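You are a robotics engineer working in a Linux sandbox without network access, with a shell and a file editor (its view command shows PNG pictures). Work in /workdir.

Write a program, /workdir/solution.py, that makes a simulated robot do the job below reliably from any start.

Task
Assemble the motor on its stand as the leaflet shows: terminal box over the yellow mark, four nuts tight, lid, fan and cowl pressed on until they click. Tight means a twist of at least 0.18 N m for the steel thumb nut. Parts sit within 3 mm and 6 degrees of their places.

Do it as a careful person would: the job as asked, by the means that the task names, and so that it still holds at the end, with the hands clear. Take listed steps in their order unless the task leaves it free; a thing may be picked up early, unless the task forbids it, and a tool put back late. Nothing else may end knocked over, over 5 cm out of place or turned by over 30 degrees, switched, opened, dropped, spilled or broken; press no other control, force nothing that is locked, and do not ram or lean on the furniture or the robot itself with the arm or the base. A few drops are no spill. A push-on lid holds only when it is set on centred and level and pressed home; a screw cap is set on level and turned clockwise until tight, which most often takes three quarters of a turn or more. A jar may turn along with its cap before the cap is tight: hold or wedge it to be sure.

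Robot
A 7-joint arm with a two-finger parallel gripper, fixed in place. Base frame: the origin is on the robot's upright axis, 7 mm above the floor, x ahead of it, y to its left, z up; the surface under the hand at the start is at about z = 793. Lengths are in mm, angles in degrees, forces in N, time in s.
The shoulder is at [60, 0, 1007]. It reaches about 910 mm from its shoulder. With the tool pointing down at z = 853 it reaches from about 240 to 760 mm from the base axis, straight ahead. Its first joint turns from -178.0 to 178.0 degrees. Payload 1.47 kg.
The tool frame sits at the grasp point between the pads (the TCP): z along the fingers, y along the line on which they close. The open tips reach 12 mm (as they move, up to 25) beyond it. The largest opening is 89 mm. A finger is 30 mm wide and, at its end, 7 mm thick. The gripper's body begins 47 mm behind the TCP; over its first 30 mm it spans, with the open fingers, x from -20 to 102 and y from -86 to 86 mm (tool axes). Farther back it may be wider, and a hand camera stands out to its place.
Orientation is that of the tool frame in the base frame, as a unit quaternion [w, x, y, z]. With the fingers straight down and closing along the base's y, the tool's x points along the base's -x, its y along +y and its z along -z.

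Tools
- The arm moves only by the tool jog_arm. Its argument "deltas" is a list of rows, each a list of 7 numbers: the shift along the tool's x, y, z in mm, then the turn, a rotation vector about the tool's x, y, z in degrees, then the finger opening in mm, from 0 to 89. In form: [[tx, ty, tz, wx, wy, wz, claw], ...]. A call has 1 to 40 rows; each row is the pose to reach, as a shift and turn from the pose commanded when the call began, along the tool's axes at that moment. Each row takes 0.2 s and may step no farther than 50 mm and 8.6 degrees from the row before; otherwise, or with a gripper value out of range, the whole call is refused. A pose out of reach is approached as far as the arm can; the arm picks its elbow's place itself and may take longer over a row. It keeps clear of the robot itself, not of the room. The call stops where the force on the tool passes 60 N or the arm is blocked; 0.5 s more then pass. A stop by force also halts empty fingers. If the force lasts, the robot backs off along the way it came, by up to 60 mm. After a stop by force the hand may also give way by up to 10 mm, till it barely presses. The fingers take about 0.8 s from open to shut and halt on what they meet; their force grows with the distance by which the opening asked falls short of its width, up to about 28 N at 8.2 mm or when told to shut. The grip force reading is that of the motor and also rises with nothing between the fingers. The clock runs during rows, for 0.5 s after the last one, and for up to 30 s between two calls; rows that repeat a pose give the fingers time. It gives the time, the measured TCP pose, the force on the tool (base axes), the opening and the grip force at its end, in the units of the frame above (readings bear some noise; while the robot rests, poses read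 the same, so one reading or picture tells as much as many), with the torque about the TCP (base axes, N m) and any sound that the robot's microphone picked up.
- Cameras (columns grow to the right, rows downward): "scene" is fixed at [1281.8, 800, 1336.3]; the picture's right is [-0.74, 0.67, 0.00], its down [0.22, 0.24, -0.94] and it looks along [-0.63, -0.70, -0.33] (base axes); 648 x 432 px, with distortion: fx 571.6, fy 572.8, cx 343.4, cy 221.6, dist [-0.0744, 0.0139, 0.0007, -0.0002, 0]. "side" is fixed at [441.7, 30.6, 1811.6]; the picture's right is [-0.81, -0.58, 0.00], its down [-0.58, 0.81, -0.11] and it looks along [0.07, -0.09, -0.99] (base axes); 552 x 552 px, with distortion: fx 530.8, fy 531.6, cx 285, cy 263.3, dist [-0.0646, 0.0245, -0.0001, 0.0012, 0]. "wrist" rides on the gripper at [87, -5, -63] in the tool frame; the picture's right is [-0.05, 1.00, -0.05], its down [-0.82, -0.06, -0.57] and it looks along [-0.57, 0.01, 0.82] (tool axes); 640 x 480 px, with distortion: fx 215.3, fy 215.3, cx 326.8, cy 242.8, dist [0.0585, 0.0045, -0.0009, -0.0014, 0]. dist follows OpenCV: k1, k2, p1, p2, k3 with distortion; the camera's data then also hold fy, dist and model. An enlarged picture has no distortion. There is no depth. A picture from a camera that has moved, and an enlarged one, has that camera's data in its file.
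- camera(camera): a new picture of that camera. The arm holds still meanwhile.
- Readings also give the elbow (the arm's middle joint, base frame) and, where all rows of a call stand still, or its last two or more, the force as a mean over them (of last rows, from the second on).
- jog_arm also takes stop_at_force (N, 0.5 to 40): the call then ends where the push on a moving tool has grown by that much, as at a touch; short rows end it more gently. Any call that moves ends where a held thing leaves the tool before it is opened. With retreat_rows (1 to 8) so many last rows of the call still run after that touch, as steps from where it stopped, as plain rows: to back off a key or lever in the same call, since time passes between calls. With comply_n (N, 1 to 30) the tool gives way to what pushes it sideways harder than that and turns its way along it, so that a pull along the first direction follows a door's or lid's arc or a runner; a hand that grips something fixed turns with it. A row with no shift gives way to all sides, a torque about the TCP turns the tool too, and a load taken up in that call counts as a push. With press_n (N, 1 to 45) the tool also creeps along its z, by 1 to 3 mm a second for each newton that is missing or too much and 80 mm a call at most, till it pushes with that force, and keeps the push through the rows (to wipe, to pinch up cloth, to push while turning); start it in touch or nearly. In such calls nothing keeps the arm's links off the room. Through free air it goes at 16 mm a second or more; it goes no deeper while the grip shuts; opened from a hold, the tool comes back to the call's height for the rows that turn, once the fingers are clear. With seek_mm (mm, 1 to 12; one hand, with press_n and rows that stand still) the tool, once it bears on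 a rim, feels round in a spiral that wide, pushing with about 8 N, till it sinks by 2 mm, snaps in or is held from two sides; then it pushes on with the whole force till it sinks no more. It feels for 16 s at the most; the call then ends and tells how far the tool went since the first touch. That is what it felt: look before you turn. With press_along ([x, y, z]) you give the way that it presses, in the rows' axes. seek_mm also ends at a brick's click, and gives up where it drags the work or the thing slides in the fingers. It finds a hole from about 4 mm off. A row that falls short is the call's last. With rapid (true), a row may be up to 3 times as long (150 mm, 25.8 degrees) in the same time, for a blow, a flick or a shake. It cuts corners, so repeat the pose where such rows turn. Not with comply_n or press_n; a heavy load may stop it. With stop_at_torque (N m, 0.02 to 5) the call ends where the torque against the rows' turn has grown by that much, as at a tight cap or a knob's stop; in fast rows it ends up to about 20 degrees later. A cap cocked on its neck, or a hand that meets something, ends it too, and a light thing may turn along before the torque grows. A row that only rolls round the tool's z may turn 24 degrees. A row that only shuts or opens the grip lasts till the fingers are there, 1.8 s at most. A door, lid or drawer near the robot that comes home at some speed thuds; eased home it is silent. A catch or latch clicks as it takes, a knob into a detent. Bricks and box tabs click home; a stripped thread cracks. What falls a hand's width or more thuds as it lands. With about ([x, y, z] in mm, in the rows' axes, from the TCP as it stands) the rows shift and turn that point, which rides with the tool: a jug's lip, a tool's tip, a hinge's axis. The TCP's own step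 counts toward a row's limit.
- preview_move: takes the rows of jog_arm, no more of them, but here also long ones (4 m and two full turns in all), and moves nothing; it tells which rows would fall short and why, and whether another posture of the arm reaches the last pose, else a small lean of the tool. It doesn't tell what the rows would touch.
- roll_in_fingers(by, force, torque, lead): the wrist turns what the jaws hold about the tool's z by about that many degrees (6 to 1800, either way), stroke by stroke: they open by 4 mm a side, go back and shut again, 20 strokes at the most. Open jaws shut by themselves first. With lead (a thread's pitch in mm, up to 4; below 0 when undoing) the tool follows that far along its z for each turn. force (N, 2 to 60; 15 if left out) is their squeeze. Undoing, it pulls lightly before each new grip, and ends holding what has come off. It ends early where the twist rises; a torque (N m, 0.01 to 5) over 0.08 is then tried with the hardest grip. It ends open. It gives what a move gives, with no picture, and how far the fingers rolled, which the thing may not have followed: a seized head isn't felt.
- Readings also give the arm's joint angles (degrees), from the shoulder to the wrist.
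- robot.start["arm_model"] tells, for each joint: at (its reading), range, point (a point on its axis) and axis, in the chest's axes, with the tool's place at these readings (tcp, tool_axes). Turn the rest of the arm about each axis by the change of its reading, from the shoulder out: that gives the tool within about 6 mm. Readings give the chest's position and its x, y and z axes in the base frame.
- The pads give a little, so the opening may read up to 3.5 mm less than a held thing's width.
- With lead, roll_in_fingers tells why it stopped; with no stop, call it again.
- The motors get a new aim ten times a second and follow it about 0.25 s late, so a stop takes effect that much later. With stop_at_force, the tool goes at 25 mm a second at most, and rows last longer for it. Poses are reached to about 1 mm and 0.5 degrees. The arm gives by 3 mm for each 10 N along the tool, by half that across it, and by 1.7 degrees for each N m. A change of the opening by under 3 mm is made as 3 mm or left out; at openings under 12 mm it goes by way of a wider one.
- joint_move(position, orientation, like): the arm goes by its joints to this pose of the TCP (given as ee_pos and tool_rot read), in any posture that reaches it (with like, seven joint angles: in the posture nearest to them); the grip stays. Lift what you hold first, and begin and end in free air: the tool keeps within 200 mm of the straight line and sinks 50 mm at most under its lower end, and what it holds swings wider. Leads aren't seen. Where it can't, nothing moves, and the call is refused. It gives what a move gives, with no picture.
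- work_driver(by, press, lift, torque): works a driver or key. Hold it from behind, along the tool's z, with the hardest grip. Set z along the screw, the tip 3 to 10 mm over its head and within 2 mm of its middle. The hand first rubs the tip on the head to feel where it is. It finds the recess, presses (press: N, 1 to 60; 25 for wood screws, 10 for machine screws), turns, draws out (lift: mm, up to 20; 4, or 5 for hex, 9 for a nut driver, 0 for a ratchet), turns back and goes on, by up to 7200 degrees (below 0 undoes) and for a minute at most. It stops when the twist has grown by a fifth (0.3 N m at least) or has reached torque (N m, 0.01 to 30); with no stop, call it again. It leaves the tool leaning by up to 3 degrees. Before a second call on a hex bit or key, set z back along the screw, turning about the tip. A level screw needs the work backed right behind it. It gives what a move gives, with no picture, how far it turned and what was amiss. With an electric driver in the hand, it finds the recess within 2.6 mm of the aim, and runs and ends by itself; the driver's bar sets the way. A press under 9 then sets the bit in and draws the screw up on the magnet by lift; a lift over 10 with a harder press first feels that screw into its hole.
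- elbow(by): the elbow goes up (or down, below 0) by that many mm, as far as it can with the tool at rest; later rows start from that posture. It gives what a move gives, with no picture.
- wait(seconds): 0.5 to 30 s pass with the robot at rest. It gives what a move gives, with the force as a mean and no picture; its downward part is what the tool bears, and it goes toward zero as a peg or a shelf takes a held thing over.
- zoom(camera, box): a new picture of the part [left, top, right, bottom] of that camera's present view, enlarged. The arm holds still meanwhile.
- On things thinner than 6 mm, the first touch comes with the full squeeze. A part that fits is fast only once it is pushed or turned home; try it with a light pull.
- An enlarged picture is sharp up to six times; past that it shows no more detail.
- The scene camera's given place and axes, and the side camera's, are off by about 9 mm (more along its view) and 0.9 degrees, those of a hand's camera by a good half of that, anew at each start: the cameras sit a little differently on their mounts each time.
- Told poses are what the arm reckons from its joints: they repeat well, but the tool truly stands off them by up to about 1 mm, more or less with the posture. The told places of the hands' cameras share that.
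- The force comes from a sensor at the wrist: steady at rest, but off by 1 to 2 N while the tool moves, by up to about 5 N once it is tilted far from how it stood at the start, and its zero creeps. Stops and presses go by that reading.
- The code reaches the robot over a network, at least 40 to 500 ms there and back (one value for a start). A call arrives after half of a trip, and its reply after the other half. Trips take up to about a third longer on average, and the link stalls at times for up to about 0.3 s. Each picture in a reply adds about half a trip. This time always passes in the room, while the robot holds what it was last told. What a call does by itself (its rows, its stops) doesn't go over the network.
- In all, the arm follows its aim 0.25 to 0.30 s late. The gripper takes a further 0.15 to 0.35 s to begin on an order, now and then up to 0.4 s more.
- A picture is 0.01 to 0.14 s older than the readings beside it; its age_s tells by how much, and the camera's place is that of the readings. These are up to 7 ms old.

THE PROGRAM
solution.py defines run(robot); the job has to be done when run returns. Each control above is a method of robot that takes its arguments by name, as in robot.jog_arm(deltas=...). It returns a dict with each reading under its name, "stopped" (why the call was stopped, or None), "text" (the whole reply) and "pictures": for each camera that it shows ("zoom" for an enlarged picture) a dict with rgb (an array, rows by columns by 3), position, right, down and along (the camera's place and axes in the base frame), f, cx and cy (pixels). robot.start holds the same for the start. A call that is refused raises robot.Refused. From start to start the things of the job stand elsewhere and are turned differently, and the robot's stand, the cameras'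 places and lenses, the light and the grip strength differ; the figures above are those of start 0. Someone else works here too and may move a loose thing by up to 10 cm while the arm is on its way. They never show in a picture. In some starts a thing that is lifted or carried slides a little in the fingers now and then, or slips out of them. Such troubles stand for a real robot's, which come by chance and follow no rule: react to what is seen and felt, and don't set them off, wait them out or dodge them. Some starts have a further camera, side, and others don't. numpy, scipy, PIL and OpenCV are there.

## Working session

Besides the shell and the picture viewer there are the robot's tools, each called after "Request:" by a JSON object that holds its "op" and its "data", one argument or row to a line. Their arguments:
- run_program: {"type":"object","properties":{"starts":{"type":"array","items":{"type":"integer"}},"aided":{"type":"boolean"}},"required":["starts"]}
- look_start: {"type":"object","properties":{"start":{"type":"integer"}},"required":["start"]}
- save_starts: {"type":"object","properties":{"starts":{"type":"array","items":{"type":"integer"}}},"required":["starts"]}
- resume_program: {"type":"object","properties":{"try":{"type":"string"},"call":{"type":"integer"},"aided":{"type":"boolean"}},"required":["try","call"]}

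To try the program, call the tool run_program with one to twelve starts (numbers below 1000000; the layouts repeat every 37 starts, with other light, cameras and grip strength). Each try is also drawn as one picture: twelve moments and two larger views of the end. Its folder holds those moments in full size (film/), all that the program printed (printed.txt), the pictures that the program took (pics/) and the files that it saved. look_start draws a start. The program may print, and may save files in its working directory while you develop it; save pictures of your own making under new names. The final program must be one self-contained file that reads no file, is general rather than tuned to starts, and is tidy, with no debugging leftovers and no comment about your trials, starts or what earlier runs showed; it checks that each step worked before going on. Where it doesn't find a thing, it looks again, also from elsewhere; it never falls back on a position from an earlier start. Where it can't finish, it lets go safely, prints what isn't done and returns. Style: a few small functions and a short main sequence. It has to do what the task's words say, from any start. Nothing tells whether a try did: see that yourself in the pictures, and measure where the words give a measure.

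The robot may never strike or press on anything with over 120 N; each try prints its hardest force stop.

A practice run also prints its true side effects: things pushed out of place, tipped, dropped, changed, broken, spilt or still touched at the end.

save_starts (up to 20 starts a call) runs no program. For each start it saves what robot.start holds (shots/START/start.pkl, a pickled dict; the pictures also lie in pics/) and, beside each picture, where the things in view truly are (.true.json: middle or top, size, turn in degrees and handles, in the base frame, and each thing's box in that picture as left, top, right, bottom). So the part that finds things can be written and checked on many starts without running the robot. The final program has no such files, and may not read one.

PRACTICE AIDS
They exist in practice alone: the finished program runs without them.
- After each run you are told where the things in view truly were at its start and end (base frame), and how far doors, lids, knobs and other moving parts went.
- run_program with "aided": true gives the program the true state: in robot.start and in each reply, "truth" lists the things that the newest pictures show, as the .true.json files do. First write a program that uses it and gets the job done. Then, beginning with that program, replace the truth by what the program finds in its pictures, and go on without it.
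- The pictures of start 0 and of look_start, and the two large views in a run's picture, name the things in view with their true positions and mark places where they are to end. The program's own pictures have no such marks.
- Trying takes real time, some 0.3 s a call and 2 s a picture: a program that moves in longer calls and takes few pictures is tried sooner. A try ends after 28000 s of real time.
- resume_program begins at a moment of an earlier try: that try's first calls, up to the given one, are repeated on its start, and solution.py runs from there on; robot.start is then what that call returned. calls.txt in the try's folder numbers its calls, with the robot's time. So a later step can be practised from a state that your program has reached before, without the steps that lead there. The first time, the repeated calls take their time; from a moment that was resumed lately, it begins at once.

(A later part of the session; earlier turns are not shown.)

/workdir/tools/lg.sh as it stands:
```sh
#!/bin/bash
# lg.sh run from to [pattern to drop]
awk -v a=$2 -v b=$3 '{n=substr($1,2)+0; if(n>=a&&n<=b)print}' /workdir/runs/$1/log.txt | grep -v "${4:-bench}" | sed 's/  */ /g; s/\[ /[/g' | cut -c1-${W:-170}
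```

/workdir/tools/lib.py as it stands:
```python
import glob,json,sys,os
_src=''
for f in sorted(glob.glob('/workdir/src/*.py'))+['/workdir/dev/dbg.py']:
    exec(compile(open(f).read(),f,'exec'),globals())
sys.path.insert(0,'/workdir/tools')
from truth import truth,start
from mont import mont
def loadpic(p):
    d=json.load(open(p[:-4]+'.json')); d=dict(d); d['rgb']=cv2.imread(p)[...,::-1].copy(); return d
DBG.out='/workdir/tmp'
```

```bash
cd /workdir && cat src/70_job.py dev/dbg.py
```

```text
SNUG, TIGHT, WELL_TIGHT = 0.11, 0.18, 0.26  # N m
PITCH, TRIES = 1.0, 10
SEATED, STROKES = (1.5, 1.5, 1.5, 2, 2, 2), (turn(z=60), turn(z=-60))
POKES = [shift(*carry(turn(z=angle), [radius, 0, 0])) for radius, count in ((0, 2), (1.2, 5), (2.4, 9))
         for angle in np.arange(count) * 720 / count]
THUMBS = {LID: grasps(0, 28, 28, (90, 270), STEEP, (1, -1)), FAN: grasps(0, 26, 26, ROUND, STEEP),
          COWL: grasps(0, 42, 42, ROUND, STEEP), BEARING: grasps(4.5, 11, 11, ROUND, STEEP)}


class Fitter(Handler):
    """Builds the motor."""

    idle_twist = 0.0

    def pose_of(self, seat):
        base = self.bench.all_of(seat.base)[0].pose
        return shift(*carry(base, seat.at)) @ turn(z=heading(base[:3, 0]))

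    def sits(self, part, seat, proud=0.0):
        """Whether a part is on its seat, or no more than that height proud of it."""
        miss = inverse(self.pose_of(seat)) @ part.pose
        miss[2, 3] -= np.clip(miss[2, 3], 0, proud)
        yaw = wrap(heading(miss[:3, 0]), part.shape.period) if part.shape.period > 45 else 0
        DBG.log('sits?', part.shape.name, miss[:3, 3], 'tilt %.1f yaw %.1f score %.2f' % (angle_between(miss[:3, 2], UP), yaw, part.score))  #DBG
        return part.score > SEEN and norm(miss[:3, 3]) < 3.2 and angle_between(miss[:3, 2], UP) < 4.5 and abs(yaw) < 3

    def find(self, seat):
        """The part for a seat."""
        seats = [IN_HOLDER] * (seat.shape is ROTOR and not self.bench.missing(HOLDER)) + [seat] * (seat is not IN_HOLDER)
        return self.locate(seat.shape, *map(self.pose_of, seats))

    def plan_for(self, part, seat):
        choices = [grasp for grasp in GRASPS[part.shape] if grasp.seats or seat is IN_HOLDER]
        ways = [shift(z=seat.hover), *STROKES * (part.shape is NUT)]
        choice = plan(self.bench, part, choices, turns_of(part.shape, self.pose_of(seat)), ways)
        DBG.plan('seat on ' + seat.base.name, part, choice)  #DBG
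        return choice

    def would_do(self, part, seat, pose):
        """Whether the part could be taken to its seat from that pose."""
        now, part.pose = part.pose, pose
        choice, part.pose = self.plan_for(part, seat), now
        return choice is not None

    def fetch(self, part, seat):
        """Picks a part up so that it can go on its seat, by way of another place if need be. Gives its pose there."""
        for _ in range(5):
            choice = self.plan_for(part, seat)
            if choice:
                self.pick_up(part, choice[0])
                return choice[1]
            if part.shape is ROTOR and seat is not IN_HOLDER:
                self.stand_rotor_up(part)
            else:
                self.move_aside(part, partial(self.would_do, part, seat))
            part = self.find(seat)
        raise Trouble(f"the {part.shape.name} cannot be gripped as it has to be")

    def line_up(self, seat, place):
        """Brings the load over its seat, going by pictures of both. Gives the pose it is to end in."""
        base, spin = self.bench.all_of(seat.base)[0], inverse(self.pose_of(seat)) @ place
        self.go(within_reach(self.tool_for(place, seat.hover)))
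        self.check_load()
        seen = self.see(replace(base, play=FIRM if base.shape is not STATOR else (1, 1, 0, 0, 0, 3)), base)
        DBG.log('base moved', six_of(inverse(base.pose) @ seen.pose))  #DBG
        if seen.score > SEEN:
            base.pose = seen.pose
        place = self.pose_of(seat) @ spin
        self.arm.move(within_reach(self.tool_for(place, seat.hover)))
        return place

    def insert(self, seat, place):
        """Lowers the load onto its seat, trying round about where it catches on a rim."""
        def gap():
            return (self.arm.pose @ self.load.pose)[2, 3] - place[2, 3]

        for offset in 2 * POKES:
            if offset is POKES[0]:
                place = self.line_up(seat, place)
            else:
                self.arm.follow([shift(z=2.5) @ self.arm.aim, self.tool_for(offset @ place, gap() + 2.5)])
            self.arm.feel(self.tool_for(offset @ place, -2.5), seat.force)
            DBG.log('gap %.1f' % gap(), self.arm.force, (self.arm.pose @ self.load.pose - place)[:2, 3])  #DBG
            if not self.holds():
                break
            if seat.slack < gap() < seat.mouth:
                self.arm.press(-UP, 14, lambda: gap() < seat.mouth - 10)
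            if gap() < max(seat.slack, seat.mouth):
                return shift(z=gap() * (gap() > seat.slack)) @ place
        raise Trouble(f"the {seat.shape.name} does not go onto its seat")

    def put_on(self, part, seat):
        """Puts a loose part on its seat unless it is there already."""
        if self.sits(part, seat, seat.mouth):
            return part
        return self.confirm(self.release(self.insert(seat, self.fetch(part, seat)), SEATED), seat, seat.mouth)

    def confirm(self, part, seat, proud=0.0):
        """Makes sure by sight that a part is on its seat."""
        seen = self.see(replace(part, play=SEATED), part)
        if self.sits(seen, seat, proud) and seen.score > SURE and part.shape is not STATOR:
            return part
        part = self.inspect(part)
        if not part or not self.sits(part, seat, proud):
            raise Trouble(f"the {seat.shape.name} is not on its seat")
        return part

    def stand_rotor_up(self, rotor):
        if self.bench.missing(HOLDER):
            self.move_aside(rotor)
            self.survey([])
            raise Trouble("the rotor holder was not to be seen")
        self.put_on(rotor, IN_HOLDER)

    def clear_stand(self):
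        """A rotor that leans on something might topple or be in the way, so it goes into its holder early."""
        if any(abs(rotor.pose[2, 2]) > 0.15 for rotor in self.bench.all_of(ROTOR)):
            self.stand_rotor_up(self.find(IN_HOLDER))

    def install(self, seat):
        part = self.put_on(self.find(seat), seat)
        if seat.clicks or seat.mouth:
            self.press_home(part, seat)
            part = self.confirm(part, seat)
        self.bench.loose.remove(part)
        self.bench.motor.append(part)
        self.arm.clicked = False

    def press_home(self, part, seat):
        """Presses on a part with the finger tips, slanting inward so that the motor does not tip."""
        def is_home():
            return self.arm.clicked if seat.clicks else self.arm.pose[2, 3] < (home @ choice[0].pose)[2, 3] - 1.5

        home = shift(z=self.pose_of(seat)[2, 3] - part.pose[2, 3]) @ part.pose
        choice = plan(self.bench, part, THUMBS[part.shape], [home])
        if not choice:
            raise Trouble(f"the {part.shape.name} is out of reach")
        self.arm.feel(shift(z=home[2, 3] - part.pose[2, 3] - 8) @ self.reach_for(part, choice[0]), 4)
        overhang = (self.bench.motor[0].middle - part.middle) * [1, 1, 0]
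        self.arm.press(overhang / 230 - UP, 52, is_home)
        self.draw_back()
        part.pose = home
        if seat.clicks and not self.arm.clicked:
            raise Trouble(f"the {part.shape.name} does not click")

    def room_to_turn(self, tool, stud, way):
        """How far the tool can turn about a stud: anticlockwise for way 1, clockwise for -1."""
        points = self.bench.skin(*self.bench.motor)
        for angle in range(8, 329, 8):
            turned = about(stud, turn(z=way * angle)) @ tool
            if strain(turned) + crowding(turned, 32, points, self.bench.level) == np.inf:
                break
        return angle - 8

    def grasp_to_turn(self, nut):
        choice = plan(self.bench, nut, [grasp for grasp in GRASPS[NUT] if grasp.seats], [nut.pose], STROKES)
        if not choice:
            raise Trouble("a nut is out of reach")
        return choice[0]

    def take_hold(self):
        self.idle_twist = self.arm.torque[2]
        self.arm.grip(0)
        if abs(self.arm.opening - 23.7) > 3:
            raise Trouble("the nut is not between the fingers")

    def screw(self, stud, angle, **options):
        """Turns the gripped nut clockwise, stroke by stroke. Tells whether it went all the way."""
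        arm = self.arm
        while angle > 0:
            if self.room_to_turn(arm.aim, stud, -1) < min(angle + 24, 100):
                arm.grip(arm.opening + 2 * GAP)
                arm.send(arm.helix(stud, self.room_to_turn(arm.aim, stud, 1)))
                self.take_hold()
            stroke = min(angle, max(8, self.room_to_turn(arm.aim, stud, -1) - 16))
            if not arm.send(arm.helix(stud, -stroke, PITCH), **options):
                return False
            angle -= stroke
        return True

    def run_nut_on(self, seat):
        """Starts a nut on its stud and runs it down to just above the shield."""
        stud = self.pose_of(seat)[:3, 3]
        if any(norm((nut.middle - stud)[:2]) < 9 for nut in self.bench.motor):
            return
        nut = self.find(seat)
        if self.sits(nut, seat):
            self.take(nut, self.grasp_to_turn(nut))
            place = nut.pose
        else:
            place = self.fetch(nut, seat)
            place = self.insert(seat, place @ turn(z=self.room_to_turn(self.tool_for(place, seat.hover), stud, 1) - 8))
        stud = self.carried(self.arm.aim)[0].middle
        self.arm.move(shift(z=-3.5) @ self.arm.aim)
        self.screw(stud, min(290, self.room_to_turn(self.arm.aim, stud, -1) - 24))
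        threaded = shift(z=self.arm.pose[2, 3] - self.arm.aim[2, 3]) @ self.arm.aim
        self.arm.move(threaded)
        if not self.arm.feel(shift(z=6) @ threaded, 3):
            raise Trouble("the nut did not catch the thread")
        self.arm.move(threaded)
        nut, self.load = Thing(NUT, shift(z=-5) @ place), None
        self.bench.motor.append(nut)
        free = self.screw(stud, 1700, stop_at_torque=0.1)
        DBG.log('run down', free, self.arm.pose[2, 3] - threaded[2, 3], self.arm.force, self.arm.torque)  #DBG
        self.draw_back()

    def tighten(self, nut, goal):
        """Turns a nut until it takes that twist, or the pads keep slipping over it. Gives the angle that it gave."""
        if self.arm.feel(self.reach_for(nut, self.grasp_to_turn(nut)), 7):
            raise Trouble("something is in the way of a nut")
        self.take_hold()
        angle, slips, twists = 0, 0, [0.05]
        while twists[-1] < goal and slips < (8 if max(twists) > TIGHT + 0.03 else 30) and len(twists) < 200:
            step = 20 if max(twists[-2:]) < 0.045 and not slips else 6
            self.screw(nut.middle, step)
            twists.append(self.arm.torque[2] - self.idle_twist)
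            slips += twists[-1] < max(twists[-4:]) - 0.12
            angle += step * (not slips)
        DBG.log('twists', angle, np.array(twists[1:][-12:]), self.arm.force, slips, len(twists))  #DBG
        self.draw_back()
        if max(twists) < min(goal, TIGHT):
            raise Trouble("a nut does not get tight")
        return angle - 18 * bool(slips)

    def tighten_nuts(self):
        """Goes round the nuts crosswise, first to snug them, then until none of them gives any more."""
        nuts = self.bench.all_of(NUT)
        for nut, goal in zip(2 * nuts, 4 * [SNUG] + 4 * [WELL_TIGHT]):
            self.tighten(nut, goal)
        for _ in range(3):
            if max(self.tighten(nut, WELL_TIGHT) for nut in nuts) <= 30:
                break

    def persist(self, step, *arguments):
        """Tries a step until it works, asking less of the pictures each time in case the light is poor."""
        for attempt in range(TRIES):
            self.plain_enough = SEEN * max(0.8 ** attempt, 0.4)
            try:
                DBG.step(step.__name__, arguments)  #DBG
                return step(*arguments)
            except self.mishaps:
                DBG.trouble(sys.exc_info()[1], self)  #DBG
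                self.recover()
                if attempt == TRIES - 1:
                    raise


def run(robot):
    robot = Spy(robot)  #DBG
    fitter = Fitter(robot)
    steps = [("finding the parts", fitter.get_bearings), ("clearing the stand", fitter.clear_stand)]
    steps += [(seat.shape.name, fitter.install, seat) for seat in BODY]
    steps += [(seat.shape.name, fitter.run_nut_on, seat) for seat in NUT_SEATS]
    steps += [("tightening the nuts", fitter.tighten_nuts)]
    steps += [(seat.shape.name, fitter.install, seat) for seat in COVERS]
    steps = DBG.select(fitter, steps)  #DBG
    for done, (_, *step) in enumerate(steps):
        try:
            fitter.persist(*step)
            DBG.save(fitter)  #DBG
        except fitter.mishaps as trouble:
            print(f"Stopped because {trouble}. Not done:", ", ".join(name for name, *_ in steps[done:]))
            break
    with suppress(*fitter.mishaps):
        fitter.arm.rise(80)
    DBG.end(fitter)  #DBG
import os, pickle, time, sys
np.set_printoptions(precision=2, suppress=True, linewidth=200)
class _Dbg:
    n=0; k=0; clock=0; troubles=0; calls=0; on=True; t0=time.time(); truth=None; quiet=0; out='.'
    def log(s,*a):
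        with open(s.out+'/log.txt','a') as f: print('[%d]'%s.calls,*a,file=f)
    def fit(s,t,views,screens):
        if not s.on or s.quiet or sys._getframe(2).f_code.co_name in('<genexpr>','<listcomp>','best_of','update'): return
        s.n+=1; os.makedirs(s.out+'/fit',exist_ok=True); pose=t.pose
        s.log('fit%03d'%s.n,t.shape.name,pose[:3,3],'yaw %.1f tilt %.1f score %.2f'%(heading(pose[:3,0]),angle_between(pose[:3,2],UP),t.score),sys._getframe(2).f_code.co_name)
        for k,v in enumerate(views[-2:]):
            im=v.picture['rgb'][...,::-1].copy(); 
            for _,e in sights_of(t,np.r_[t.edges,t.shape.fine],[v],screens):
              for u in trace(v,inverse(v.pose)@pose,e)[0]: cv2.circle(im,(int(u.real*16),int(u.imag*16)),22,(0,255,0),-1,cv2.LINE_AA,4)
            cv2.imwrite(s.out+'/fit/%03d_%d_c%d.jpg'%(s.n,k,s.calls),im)
    def plan(s,what,part,choice):
        if not choice: return s.log('PLAN',what,part.shape.name,'none')
        g,p=choice; f=lambda T:'r%d att %s bend %d'%(norm((T[:3,3]-SHOULDER)[:2]),attitude_of(T).round(),posture_of(T)[2])
        s.log('PLAN',what,part.shape.name,'w',g.width,'tilt',g.tilt,'cost %.1f'%s.cost,f(part.pose@g.pose),'->',f(p@g.pose),'tip %d'%angle_between(p[:3,2],UP))
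    def keep(s,thing,views,bench):
        if s.on and s.out=='.':
            T=lambda L:[(t.shape.name,t.pose,t.play,t.score) for t in L]
            pickle.dump(dict(thing=T([thing]),motor=T(bench.motor),loose=T(bench.loose),used=bench.used,views=[(v.picture,inverse(v.told)@v.pose,v.carrier.pose) for v in views]),open('insp_c%d.pkl'%s.calls,'wb'))
    def step(s,n,a): s.log('STEP',s.k,n,[x.shape.name for x in a],'sim %d real %d'%(s.clock,time.time()-s.t0))
    def trouble(s,t,f):
        import traceback
        m='TROUBLE step %d call %d: %s <%s>'%(s.k,s.calls,str(t)[:200],' '.join(x.name for x in traceback.extract_tb(t.__traceback__)[1:])); s.log(m,f.arm.text[-200:] if f.arm.stopped else ''); print(m[:150]); s.troubles+=1
        if s.troubles>=MAXT: s.end(f); raise SystemExit
    def select(s,f,steps):
        if RESUME:
            d=pickle.load(open(RESUME,'rb')); SH={x.name:x for x in [*KIT,STAND]}; T=lambda L:[Thing(SH[n],*r) for n,*r in L]
            f.bench=Bench(T(d['motor'])[0]); f.bench.motor,f.bench.loose,f.bench.used,f.eye.correction,f.arm.claw,s.k=T(d['motor']),T(d['loose']),d['used'],d['c'],d['claw'],d['k']; f.surveys=1; f.home=f.eye.post(f.bench.motor[0].pose[:3,3],470,20)
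        return steps[s.k:LAST]
    def save(s,f):
        s.k+=1; T=lambda L:[(t.shape.name,t.pose,t.play,t.score) for t in L]
        pickle.dump(dict(motor=T(f.bench.motor),loose=T(f.bench.loose),used=f.bench.used,c=f.eye.correction,claw=f.arm.claw,k=s.k),open('st%02d_c%d.pkl'%(s.k,s.calls),'wb'))
    def end(s,f): print('steps',s.k,'sim %d real %d'%(s.clock,time.time()-s.t0)); s.log('END')
DBG=_Dbg()
_STD=('stopped','text','clock','ee_pos','tool_rot','contact_force','ft_torque','opening','grasp_force','joint angles','elbow',"joints allow a turn about the tool's z of",'chest position','chest axes','truth','pictures','arm_model','mean force')
class Spy:
    def __init__(s,r): s._r=r; s.start=r.start; s.Refused=r.Refused; s._f=open('trace.txt','w'); DBG.truth=r.start.get('truth')
    def __getattr__(s,n):
        f=getattr(s._r,n)
        def g(**kw):
            r=f(**kw); DBG.calls+=1
            if r.get('truth'): DBG.truth=r['truth']
            k={a:b for a,b in kw.items() if a!='deltas'}
            if 'deltas' in kw: k['n']=len(kw['deltas']); k['d']=np.round(kw['deltas'][-1],1).tolist()
            ex={a:str(b)[:150] for a,b in r.items() if a not in _STD}
            if 'ee_pos' in r:
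                DBG.clock=r['clock']
                print(DBG.calls,n,k,'->',r['clock'],r['ee_pos'],'F',r.get('mean force',r['contact_force']),r['ft_torque'],'o',r['opening'],r['grasp_force'],[round(j) for j in r['joint angles']],ex,file=s._f,flush=True)
                ex={a:b for a,b in ex.items() if 'changed by as much' not in b}
                if ex: DBG.log('   !',n,ex)
            else: print(DBG.calls,n,k,r['text'][:150] if n!='zoom' else '',file=s._f,flush=True)
            return r
        return g
```

```bash
cd /workdir && ls runs/046_start15 | head -50; cat runs/046_start15/printed.txt | cut -c1-200; W=200 tools/lg.sh 046_start15 295 380
```

```text
calls.txt
film
film.png
fit
insp_c119.pkl
insp_c161.pkl
insp_c178.pkl
insp_c201.pkl
insp_c224.pkl
insp_c270.pkl
insp_c292.pkl
insp_c315.pkl
insp_c333.pkl
insp_c339.pkl
insp_c347.pkl
insp_c356.pkl
insp_c362.pkl
insp_c376.pkl
insp_c403.pkl
insp_c41.pkl
insp_c411.pkl
insp_c464.pkl
insp_c515.pkl
insp_c521.pkl
insp_c527.pkl
insp_c537.pkl
insp_c586.pkl
insp_c595.pkl
insp_c620.pkl
insp_c631.pkl
insp_c637.pkl
insp_c64.pkl
insp_c643.pkl
insp_c649.pkl
insp_c674.pkl
insp_c680.pkl
insp_c686.pkl
insp_c692.pkl
insp_c703.pkl
insp_c728.pkl
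insp_c734.pkl
insp_c740.pkl
insp_c748.pkl
insp_c754.pkl
insp_c760.pkl
insp_c771.pkl
insp_c782.pkl
insp_c788.pkl
insp_c813.pkl
insp_c821.pkl
TROUBLE step 8 call 280: a part slipped out of the fingers <install put_on insert line_up go follow send>
TROUBLE step 9 call 324: a part slipped out of the fingers <run_nut_on insert line_up go follow send>
TROUBLE step 9 call 349: the thumb nut has been moved <run_nut_on fetch pick_up take reach_for>
TROUBLE step 9 call 368: the arm did not get through <run_nut_on find locate search inspect look go follow>
TROUBLE step 12 call 587: the arm did not get through <run_nut_on find locate search inspect look go follow>
TROUBLE step 12 call 624: something is in the way of the thumb nut <run_nut_on fetch move_aside pick_up take>
TROUBLE step 12 call 695: the arm did not get through <run_nut_on find locate search inspect look go follow>
TROUBLE step 12 call 764: something is in the way of the thumb nut <run_nut_on fetch move_aside pick_up take>
TROUBLE step 12 call 775: something is in the way of the thumb nut <run_nut_on fetch move_aside pick_up take>
TROUBLE step 12 call 859: the thumb nut cannot be gripped <run_nut_on fetch move_aside>
TROUBLE step 12 call 958: the thumb nut is stuck <run_nut_on fetch pick_up>
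TROUBLE step 12 call 977: the thumb nut is stuck <run_nut_on fetch move_aside pick_up>
steps 12 sim 2830 real 3617
[298] fit067 end shield [507. 227.5 807.03] yaw 40.7 tilt 0.0 score 0.83 take
[298] fit068 end shield [507.05 227.55 807.18] yaw 40.7 tilt 0.2 score 0.85 take
[298] took end shield opening 66.1 off [0.39 -0.31 -0.71 -0.04 0.11 -0.02]
[301] fit069 end shield [430.19 355.11 979.21] yaw 39.5 tilt 0.7 score 1.07 check_load
[301] slid 0.42 [0.12 -0.29 0.43 0.01 0.24 0. ] opening 66.1
[302] fit070 stand [429.9 355.87 807.52] yaw -50.4 tilt 0.0 score 0.53 see
[302] base moved [-0.16 0.24 0. -0. 0. -0.02]
[304] gap -0.4 [0.1 -0.5 0.3] [-0.01 -0.39]
[307] fit071 end shield [429.58 354.96 928.17] yaw 39.4 tilt 0.2 score 1.02 see
[307] sits? end shield [0.49 -0.82 -0.65] tilt 0.2 yaw -0.2 score 1.02
[307] STEP 9 run_nut_on ['thumb nut'] sim 800 real 1286
[315] hunches 2:0.91 2:0.91 2:0.90 2:0.89 40:0.57 178:0.54 179:0.54 178:0.54 36:0.49 37:0.46 89:0.40 88:0.40 88:-0.02
[315] hunches 2:0.91 178:0.53 178:0.53
[315] hunches 0:0.89
[315] fit072 thumb nut [437.54 25.05 808.04] yaw -6.9 tilt 0.0 score 0.89 revisit
[315] sits? thumb nut [222.93 -241.83 -139.48] tilt 0.0 yaw 0.0 score 0.89
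[315] PLAN seat on stand thumb nut w 23.7 tilt 0 cost 0.1 r378 att [-0. -0. 4.] bend 39 -> r548 att [-0. 0. -30.] bend 69 tip 0
[317] fit073 thumb nut [438.02 25.94 808.03] yaw -6.9 tilt 0.0 score 0.85 see
[321] fit074 thumb nut [438.67 26.51 808.03] yaw -6.9 tilt 0.0 score 0.83 take
[321] fit075 thumb nut [437.17 26.26 806.53] yaw -6.8 tilt 0.8 score 0.90 take
[321] took thumb nut opening 23.4 off [1.07 0.04 -0.36 -0.02 0.34 0. ]
[324] ! jog_arm {'heard': 'thud', 'stopped in row 5': 'the held thing left the tool; the commanded pose is now the measured one'}
[324] TROUBLE step 9 call 324: a part slipped out of the fingers <run_nut_on insert line_up go follow send> est position: [0.2, -0.1, 1007.1]
[325] ! jog_arm {'heard': 'thud, thud'}
[325] STEP 9 run_nut_on ['thumb nut'] sim 856 real 1337
[333] hunches 86:0.38 84:0.37 39:0.36 174:0.34 91:0.34 175:0.31
[333] hunches 92:0.50 90:0.43 77:0.39
[333] fit076 thumb nut [586.5 172.7 831.93] yaw -99.7 tilt 92.3 score 0.50 revisit
[339] hunches 90:0.30 49:0.21 91:0.18 88:0.04 49:0.01 49:-0.00 174:-0.02 50:-0.07 4:-0.10
[339] hunches 91:0.28 89:0.27 88:0.13
[339] fit077 thumb nut [574.89 330.84 819.87] yaw -43.0 tilt 90.0 score 0.30 search
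[347] hunches 2:0.95 2:0.94 2:0.92 2:0.92 178:0.57 179:0.56 179:0.56 33:0.53 42:0.43 91:0.41 91:0.37 40:0.23
[347] hunches 2:0.95 179:0.56 179:0.55
[347] hunches 0:0.93
[347] fit078 thumb nut [219.51 310.86 807.68] yaw 13.7 tilt 0.0 score 0.93 revisit
[347] sits? thumb nut [-136.26 -227.58 -139.84] tilt 0.0 yaw 0.0 score 0.93
[347] PLAN seat on stand thumb nut w 23.7 tilt 0 cost 0.1 r349 att [-0. 0. -4.] bend 39 -> r548 att [-0. 0. -30.] bend 69 tip 0
[349] fit079 thumb nut [218.6 310.15 807.68] yaw 13.7 tilt 0.0 score 0.02 see
[349] TROUBLE step 9 call 349: the thumb nut has been moved <run_nut_on fetch pick_up take reach_for> 
[350] STEP 9 run_nut_on ['thumb nut'] sim 934 real 1415
[356] hunches 78:0.32
[356] hunches 97:0.07 95:-0.01 76:-0.05
[356] fit080 thumb nut [299.49 207.57 817.65] yaw -114.5 tilt 78.3 score 0.32 revisit
[362] hunches 89:0.25
[362] hunches 91:0.05 91:-0.02 85:-0.08
[362] fit081 thumb nut [281.13 217.49 820.32] yaw 60.4 tilt 89.2 score 0.25 search
[365] MISS [-0.24 -0.54 -1.63 -0.03 0.02 0.06]
[368] ! jog_arm {'out of reach, approached as far as the arm can': "row 10 (row 10: the arm would meet the robot's body; short by 14.0 mm and 5.0 degrees)"}
[368] TROUBLE step 9 call 368: the arm did not get through <run_nut_on find locate search inspect look go follow> 
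[370] STEP 9 run_nut_on ['thumb nut'] sim 990 real 1458
[376] hunches 5:0.20 6:0.18 4:0.15 3:0.13 5:0.13 1:0.12 3:0.08
[376] hunches 172:0.29 177:0.28 5:0.20
```

```bash
cd /workdir && cat tools/tr.py; python3 tools/tr.py 046_start15 316 330; sed -n '316,328p' runs/046_start15/calls.txt | cut -c1-250
```

```text
import sys,re
a,b=int(sys.argv[2]),int(sys.argv[3])
for l in open('/workdir/runs/%s/trace.txt'%sys.argv[1]):
    m=re.match(r'(\d+) ',l)
    if m and a<=int(m[1])<=b and ' zoom ' not in l:
        l=re.sub(r"'press_along': \[[^\]]*\], ",'',l); l=re.sub(r'the force on the tool changed.*','F-stop',l); l=l.replace('jog_arm ','').replace("'",'').replace('-0.0,','0,').replace('0.0,','0,').replace(', ',' ').replace('stop_at_','')
        print(l.rstrip()[:230])
316 {n: 9 d: [-3.1 -30.8 103.5 -21.6 16.5 -4.2 31.7]} -> 830.0 [437.9 25.5 889.9] F [0.05 -0.4 -0.3] [0.07 0.05 -0.01] o 31.5 0.0 [25 -12 -21 143 -6 49 0] {}
318 {n: 2 d: [0.5 -0.7 0.1 0 -0.1 0 31.7]} -> 832.0 [437.9 25.7 889.9] F [0.2 -0.4 -0.3] [0.06 0.04 0.01] o 31.5 0.0 [25 -12 -21 142 -6 49 0] {}
319 {force: 7 n: 25 d: [0.1 -0.1 48.1 0 0.1 0 31.7]} -> 837.9 [437.5 26.4 840.9] F [0.1 -0.4 -0.2] [0.06 0.02 0.0] o 31.5 0.1 [25 -5 -22 146 -3 40 -2] {}
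320 {n: 3 d: [0 0 0 0 0 0 0.0]} -> 839.8 [437.6 26.4 841.1] F [0.22 -0.39 -0.12] [0.08 0.04 0.0] o 23.4 28.1 [25 -6 -22 146 -3 40 -2] {}
322 {force: 16 n: 11 d: [0 0 -22.0 0 0 0 0.0]} -> 843.8 [437.5 25.6 863.5] F [0.1 -0.5 -0.7] [0.08 0.03 0.0] o 23.4 28.0 [25 -9 -21 144 -4 44 -1] {}
323 {n: 40 d: [70.5 -246.2 -67.5 -0.4 0.1 -146.9 0.0]} -> 853.0 [472.3 279.9 930.7] F [0 -0.5 -0.7] [0.08 0.01 0.0] o 23.1 27.7 [40 8 -6 114 1 58 -122] {}
324 {n: 10 d: [20.9 69.2 -71.6 0 -0.1 -38.5 0.0]} -> 855.0 [476.3 309.0 994.7] F [0.1 -0.4 -0.5] [0.06 0.03 0.0] o 0.0 22.8 [40 8 -4 102 1 69 -135] {heard: thud stopped in row 5: the held thing left the tool; the commanded pose is
325 {n: 5 d: [0 0 -55.0 0 0 0 0.0]} -> 856.9 [476.1 308.9 1050.4] F [0.1 -0.4 -0.3] [0.06 0.02 0.0] o 0.0 22.8 [39 8 -3 94 0 78 -135] {heard: thud thud}
326 {n: 25 d: [33.9 -40.3 13.2 -15.2 6.3 133.7 89.0]} -> 864.0 [436.2 274.7 1036.6] F [0.09 -0.48 -0.36] [0.07 0.03 0.02] o 88.9 0.1 [34 -12 2 122 0 58 -1] {}
328 {n: 9 d: [-13.4 105.8 64.4 -23.6 -12.0 17.3 89.0]} -> 870.8 [501.2 190.7 971.3] F [0.48 -0.83 -0.1] [0.09 0.05 0.02] o 88.9 0.0 [29 3 4 114 -24 66 26] {}
330 {n: 11 d: [-49.3 102.8 55.6 40.7 17.0 4.6 89.0]} -> 874.5 [489.9 65.4 951.8] F [-0.04 -0.38 -0.54] [0.06 -0.02 -0.01] o 88.9 0.1 [27 -16 -26 141 28 41 -36] {}
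316 830.0 s jog_arm
317 830.4 s zoom
318 832.0 s jog_arm
319 837.9 s jog_arm
320 839.8 s jog_arm
321 840.2 s zoom
322 843.8 s jog_arm
323 853.0 s jog_arm
324 855.0 s jog_arm
325 856.9 s jog_arm
326 864.0 s jog_arm
327 864.4 s zoom
328 870.8 s jog_arm
```

```bash
cd /workdir && ls runs/046_start15 | grep -v insp_ | grep -v '^st'; for r in runs/04[3-6]*; do n=$(grep -c "held thing left" $r/trace.txt); echo "$r slips=$n $(tail -1 $r/printed.txt | cut -c1-60)"; done
```

```text
calls.txt
film
film.png
fit
log.txt
pics
printed.txt
solution.py
trace.txt
runs/043_start9 slips=0 steps 2 sim 877 real 168
runs/044_start14 slips=1 steps 16 sim 1855 real 2851
runs/044_start16 slips=3 steps 14 sim 3215 real 4356
runs/044_start20 slips=1 steps 16 sim 3169 real 7650
runs/044_start29 slips=1 steps 12 sim 1832 real 2859
runs/044_start3 slips=0 steps 16 sim 1827 real 2846
runs/044_start31 slips=0 steps 16 sim 1752 real 2850
runs/045_start21 slips=3 steps 16 sim 2115 real 3986
runs/045_start22 slips=0 steps 16 sim 2272 real 3517
runs/045_start27 slips=1 steps 16 sim 2070 real 3545
runs/045_start32 slips=0 steps 16 sim 1690 real 2802
runs/045_start35 slips=0 steps 16 sim 1587 real 2645
runs/045_start36 slips=0 steps 6 sim 624 real 1064
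runs/045_start7 slips=1 steps 11 sim 1728 real 2490
runs/045_start8 slips=2 steps 16 sim 1794 real 3017
runs/046_start15 slips=2 steps 12 sim 2830 real 3617
runs/046_start18 slips=0 steps 16 sim 1856 real 3055
runs/046_start19 slips=0 steps 16 sim 1746 real 3174
runs/046_start23 slips=2 steps 16 sim 1795 real 2934
runs/046_start24 slips=2 steps 16 sim 1651 real 2812
runs/046_start28 slips=0 steps 16 sim 1745 real 3168
runs/046_start30 slips=0 steps 16 sim 1890 real 3007
runs/046_start33 slips=2 steps 16 sim 2122 real 3366
runs/046_start34 slips=2 steps 16 sim 1654 real 2752
```

View /workdir/runs/046_start15/film.png

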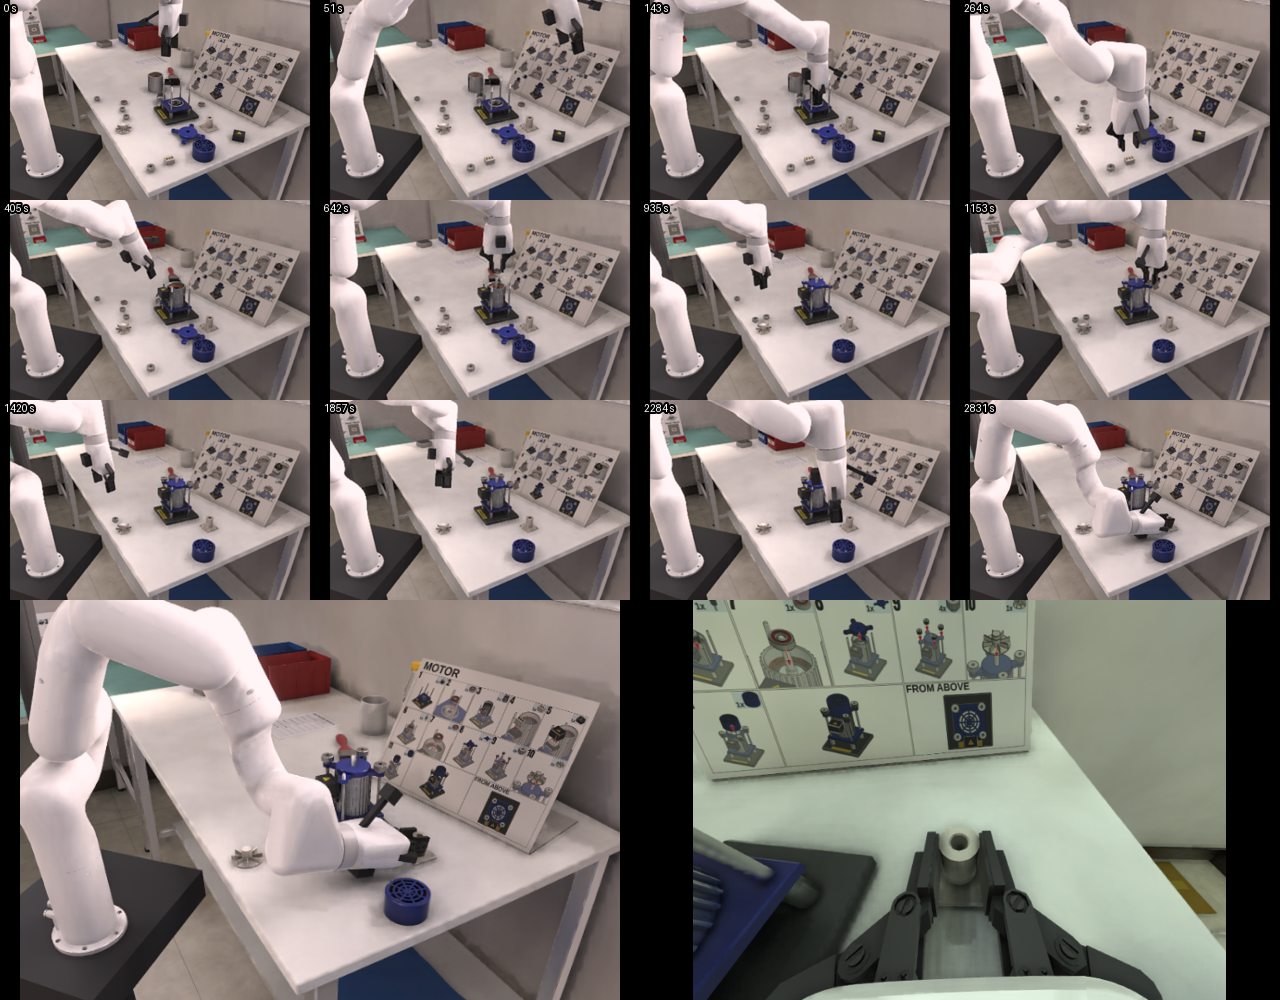

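```bash
cd /workdir && grep "bench" runs/046_start15/log.txt | cut -c1-220 | head -30; grep -n "thumb nut" runs/046_start15/log.txt | grep "fit" | awk '{print}' | grep "revisit\|search" | sed 's/  */ /g' | cut -c1-130 | tail -42
```

```text
[33] bench leaflet 1.15 stator 0.95 shield 1.05 cowl 1.09 bearing 1.04 bearing 0.98 lid 0.98 board 0.89 fan 0.94 holder 1.02 rotor 1.09 nut 0.95 nut 0.93 nut 0.92 nut 0.88 missing []
[35] bench leaflet 1.15 stator 0.95 shield 1.05 cowl 1.09 bearing 1.05 bearing 0.98 lid 0.98 board 0.89 fan 0.94 holder 1.02 rotor 0.47 nut 0.95 nut 0.93 nut 0.92 nut 0.88 missing []
[58] bench leaflet 1.15 stator 1.09 shield 1.05 cowl 1.09 bearing 0.98 lid 0.98 board 0.89 fan 0.94 holder 1.02 rotor 1.06 nut 0.95 nut 0.93 nut 0.92 nut 0.88 missing []
[90] bench leaflet 1.15 shield 0.97 cowl 1.06 bearing 0.98 lid 0.98 board 1.00 fan 1.14 holder 1.02 rotor 1.06 nut 0.95 nut 0.93 nut 0.92 nut 1.00 missing []
[113] bench leaflet 1.15 shield 0.97 cowl 1.06 bearing 0.98 lid 1.12 fan 1.14 holder 1.02 rotor 1.06 nut 0.95 nut 0.93 nut 0.92 nut 1.00 missing []
[155] bench leaflet 1.15 shield 0.97 cowl 1.06 bearing 0.99 fan 1.14 holder 1.02 rotor 1.05 nut 0.95 nut 0.93 nut 0.92 nut 1.00 missing []
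[218] bench leaflet 1.15 shield 0.97 cowl 1.06 bearing 1.04 fan 1.01 holder 1.02 nut 0.93 nut 1.00 nut 0.87 nut 1.00 missing []
[264] bench leaflet 1.15 shield 1.05 cowl 1.00 fan 1.01 holder 1.02 nut 0.93 nut 1.00 nut 0.87 nut 1.01 missing []
[284] bench leaflet 1.15 cowl 1.01 fan 1.01 holder 1.02 nut 0.93 nut 1.00 nut 0.87 nut 1.01 shield 1.02 missing []
[286] bench leaflet 1.15 cowl 1.02 fan 1.01 holder 1.02 nut 0.93 nut 1.00 nut 0.87 nut 1.02 shield 1.05 missing []
[309] bench leaflet 1.15 cowl 1.02 fan 0.90 holder 1.02 nut 0.93 nut 1.00 nut 0.94 nut 1.00 missing []
[327] bench leaflet 1.15 cowl 1.02 fan 0.90 holder 1.02 nut 0.93 nut 1.00 nut 0.94 nut 0.72 missing []
[341] bench leaflet 1.15 cowl 1.02 fan 0.99 holder 1.02 nut 0.92 nut 0.98 nut 1.02 nut 0.77 missing []
[397] bench leaflet 1.15 cowl 1.07 fan 0.96 holder 1.02 nut 0.90 nut 0.90 nut 0.00 nut 0.92 missing []
[405] bench leaflet 1.15 cowl 1.07 fan 0.89 holder 1.02 nut 0.93 nut 0.98 nut 0.89 nut 0.77 missing []
[458] bench leaflet 1.15 cowl 1.07 fan 1.03 holder 1.02 nut 1.05 nut 0.91 nut 0.56 missing []
[509] bench leaflet 1.15 cowl 1.07 fan 1.00 holder 1.02 nut 0.96 nut 0.48 missing []
[531] bench leaflet 1.15 cowl 1.07 fan 1.07 holder 1.02 nut 0.91 nut 0.70 missing []
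[614] bench leaflet 1.15 cowl 0.97 fan 0.98 holder 1.02 nut 0.67 missing []
[668] bench leaflet 1.15 cowl 1.03 fan 1.01 holder 1.02 nut 0.75 missing []
[722] bench leaflet 1.15 cowl 1.08 fan 1.04 holder 1.02 missing ['thumb nut']
[807] bench leaflet 1.15 cowl 0.95 fan 0.94 holder 1.02 missing ['thumb nut']
[893] bench leaflet 1.15 cowl 1.09 fan 0.94 holder 1.02 nut 0.70 missing []
238:[356] fit080 thumb nut [299.49 207.57 817.65] yaw -114.5 tilt 78.3 score 0.32 revisit
241:[362] fit081 thumb nut [281.13 217.49 820.32] yaw 60.4 tilt 89.2 score 0.25 search
251:[403] fit082 thumb nut [213.26 302.43 825.29] yaw 14.1 tilt 177.9 score 0.03 revisit
256:[411] fit083 thumb nut [ 72.52 364.49 808.19] yaw 6.9 tilt 0.0 score 0.89 revisit
274:[464] fit089 thumb nut [257.6 262.73 807.69] yaw -0.0 tilt 0.0 score 0.87 revisit
291:[515] fit095 thumb nut [276.52 215.67 819.28] yaw -63.3 tilt 44.8 score 0.35 revisit
294:[521] fit096 thumb nut [288.94 214.73 831.23] yaw 3.0 tilt 169.3 score 0.40 search
301:[537] fit097 thumb nut [225.21 230.56 807.45] yaw 6.9 tilt 0.0 score 0.93 revisit
318:[586] fit103 thumb nut [284.1 178.9 810.22] yaw 118.6 tilt 47.2 score 0.29 revisit
327:[620] fit104 thumb nut [364.98 651.92 819.96] yaw -157.2 tilt 96.4 score 0.63 revisit
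337:[631] fit106 thumb nut [377.86 645.03 818.57] yaw 12.9 tilt 79.1 score 0.47 revisit
340:[637] fit107 thumb nut [367.78 653.8 823.55] yaw -154.4 tilt 98.2 score 0.60 search
344:[643] fit108 thumb nut [586.92 127.44 823.53] yaw -13.7 tilt 0.0 score 0.38 search
350:[674] fit109 thumb nut [592.59 113.36 823.36] yaw -88.9 tilt 47.6 score 0.42 revisit
353:[680] fit110 thumb nut [273.12 186.95 821.5 ] yaw 86.9 tilt 91.4 score 0.36 search
356:[686] fit111 thumb nut [309.16 759.69 818.12] yaw -145.2 tilt 88.4 score 0.51 search
359:[692] fit112 thumb nut [569.83 112.11 820.13] yaw 100.4 tilt 44.3 score 0.46 search
368:[728] fit113 thumb nut [560.04 161.84 819.38] yaw 93.5 tilt 82.7 score 0.43 search
371:[734] fit114 thumb nut [584.92 113.27 814.53] yaw -79.3 tilt 48.2 score 0.65 search
374:[740] fit115 thumb nut [568.26 113.55 823.17] yaw 86.6 tilt 50.7 score 0.55 revisit
377:[748] fit116 thumb nut [592.02 115.92 821.78] yaw 140.9 tilt 98.8 score 0.42 search
380:[754] fit117 thumb nut [345.25 631.06 818.53] yaw -162.2 tilt 89.7 score 0.69 search
383:[760] fit118 thumb nut [340.52 643.84 820.46] yaw -159.2 tilt 96.0 score 0.69 revisit
393:[771] fit120 thumb nut [335.54 659.33 819.59] yaw -155.2 tilt 84.8 score 0.63 revisit
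403:[782] fit122 thumb nut [367.65 659.68 818.26] yaw -156.2 tilt 92.5 score 0.62 revisit
409:[813] fit123 thumb nut [591.01 119.24 828.4 ] yaw -65.7 tilt 40.8 score 0.44 search
412:[821] fit124 thumb nut [589.58 115.51 820.24] yaw 136.0 tilt 94.6 score 0.41 search
415:[827] fit125 thumb nut [269.11 211.68 811.8 ] yaw 110.7 tilt 47.3 score 0.31 search
418:[833] fit126 thumb nut [293.67 178.47 818.02] yaw -130.1 tilt 84.0 score 0.43 search
421:[839] fit127 thumb nut [351.7 617.33 823.81] yaw -6.2 tilt 173.4 score 0.38 search
424:[853] fit128 thumb nut [402.41 318.56 902.68] yaw 12.5 tilt 177.8 score 0.82 search
427:[859] fit129 thumb nut [402. 321.6 904.95] yaw 15.4 tilt 172.0 score 0.63 revisit
436:[866] fit130 thumb nut [401.02 326.48 912.67] yaw 16.5 tilt 168.6 score 0.56 revisit
442:[899] fit131 thumb nut [578.02 102.72 822.16] yaw 142.6 tilt 90.3 score 0.44 revisit
445:[905] fit132 thumb nut [862.47 151.01 836.24] yaw -57.5 tilt 127.0 score 0.24 search
448:[911] fit133 thumb nut [601.54 145.45 822.24] yaw -168.7 tilt 51.7 score 0.36 search
451:[919] fit134 thumb nut [367.53 623.66 824.35] yaw 1.6 tilt 174.2 score 0.40 search
454:[925] fit135 thumb nut [287.67 210.64 828.15] yaw 4.4 tilt 172.4 score 0.39 search
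457:[931] fit136 thumb nut [601.13 131.9 831.45] yaw 134.7 tilt 99.1 score 0.45 search
460:[943] fit137 thumb nut [572. 300.49 850.93] yaw -6.8 tilt 164.9 score 0.77 search
464:[951] fit138 thumb nut [569.34 298.88 828.19] yaw -9.4 tilt 0.0 score 0.81 revisit
476:[970] fit142 thumb nut [571.55 300.47 849.85] yaw 170.4 tilt 175.8 score 0.83 revisit
```

```bash
cd /workdir && cat tools/insp.py tools/insp1.py; rm -f tmp/a.jpg; python3 tools/insp1.py runs/046_start15/insp_c620.pkl runs/046_start15/insp_c734.pkl runs/046_start15/insp_c754.pkl runs/046_start15/insp_c853.pkl
```

```text
exec(open('/workdir/tools/lib.py').read())
SH={s.name:s for s in [*KIT,STAND]}
DBG.quiet=1
def loadi(p):
    d=pickle.load(open('/workdir/runs/'+p+'.pkl','rb')); T=lambda L:[Thing(SH[n],*r) for n,*r in L]
    b=Bench(T(d['motor'])[0]); b.motor,b.loose,b.used=T(d['motor']),T(d['loose']),d['used']
    return T(d['thing'])[0],b,[View(p,c,Thing(hand(89),h)) for p,c,h in d['views']]
def rings(t,views,rs,zs,n=8):
    out=[]; SL=[v.slopes(max(1.2,0.4*v.scale_at(t.middle))) for v in views]
    for side in (1,-1):
      res=[]
      for tone,nm in ((LIGHT,'LIGHT'),(DARK,'DARK'),(ANY,'ANY'),(BLUE,'BLUE'),(NOT_BLUE,'NOT_BLUE')):
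        for r in rs:
            e=np.float32(ring(r,0,tone,side=side,count=48)); P=np.array([t.pose@shift(z=z) for z in zs])
            sc=np.mean([likeness(v,s,inverse(v.pose)@P,e) for v,s in zip(views,SL)],axis=0)
            res+=[(s-0.06*(nm=='ANY'),r,z,nm) for s,z in zip(sc,zs)]
      res.sort(reverse=True); keep=[]
      for s,r,z,nm in res:
        if all(abs(r-k[1])>0.8+0.3*abs(z-k[2]) for k in keep): keep.append((s,r,z,nm))
        if len(keep)>=n: break
      print('side',side,' '.join('(%.1f,%.1f,%s %.2f)'%(r,z,nm,s) for s,r,z,nm in keep))
def draw(t,views,name,screens=()):
    F=[]
    for k,v in enumerate(views):
        im=v.picture['rgb'][...,::-1].copy()
        for _,e in sights_of(t,t.edges,[v],screens):
            for u in trace(v,inverse(v.pose)@t.pose,e)[0]: cv2.circle(im,(int(u.real*16),int(u.imag*16)),12,(0,255,0),-1,cv2.LINE_AA,4)
        c=v.project(t.middle); r=int(t.shape.radius*v.scale_at(t.middle)*1.1)
        im=cv2.getRectSubPix(im,(2*r,2*r),(c.real,c.imag)); F.append('/workdir/tmp/%s%d.png'%(name,k)); cv2.imwrite(F[-1],cv2.resize(im,(400,400),interpolation=cv2.INTER_CUBIC))
    return F
def runviews(run,a,b,V0):
    import re
    c=inverse(V0.told)@V0.pose; m=inverse(V0.told)@V0.carrier.pose; out=[]
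    C=[int(l.split()[0]) for l in open('/workdir/runs/%s/trace.txt'%run) if ' zoom ' in l]
    for n,p in zip(C,sorted(glob.glob('/workdir/runs/%s/pics/*_zoom.png'%run),key=lambda p:int(os.path.basename(p).split('_')[0]))):
        if a<=n<=b:
            d=loadpic(p); out.append(View(d,c,Thing(hand(89),camera_pose(d)@m)))
    return out
exec(open('/workdir/tools/insp.py').read())
import multiprocessing as mp
cv2.setNumThreads(1)
def job(p):
    L=[]; DBG.log=lambda *a:L.append(' '.join(str(a[1]).split()[:6])); t,b,V=loadi(p); t0=time.time(); f=b.make_out(t,V)
    return '%s %s => %d:%.2f z%.1f | %s %.0fs'%(p,t.shape.name.split()[-1],angle_between(f.pose[:3,2],UP),f.score,f.skin[:,2].min()-b.level,' | '.join(L),time.time()-t0),draw(f,V,p.replace('/','_'))[-1]
if __name__=='__main__':
    F=[]
    for o,f in mp.Pool(2).imap(job,[a.replace('runs/','').replace('.pkl','') for a in sys.argv[1:]]): print(o,flush=True); F.append(cv2.imread(f))
    cv2.imwrite('/workdir/tmp/a.jpg',mont(F,6,260))
046_start15/insp_c620 nut => 96:0.63 z-0.8 | 96:0.63 85:0.52 78:0.42 167:0.37 45:0.24 76:0.22 | 102:0.34 78:0.26 75:0.22 7s
046_start15/insp_c734 nut => 48:0.65 z1.7 | 48:0.61 6:0.61 48:0.61 174:0.53 173:0.52 173:0.52 | 48:0.65 132:0.44 135:0.42 9s
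046_start15/insp_c754 nut => 89:0.69 z-0.6 | 91:0.65 88:0.49 175:0.42 175:0.42 82:0.41 176:0.40 | 90:0.69 87:0.65 81:0.23 9s
046_start15/insp_c853 nut => 177:0.82 z79.4 | 178:0.82 176:0.79 176:0.79 174:0.72 165:0.36 174:0.30 | 176:0.71 2:0.58 2:0.58 4s
```

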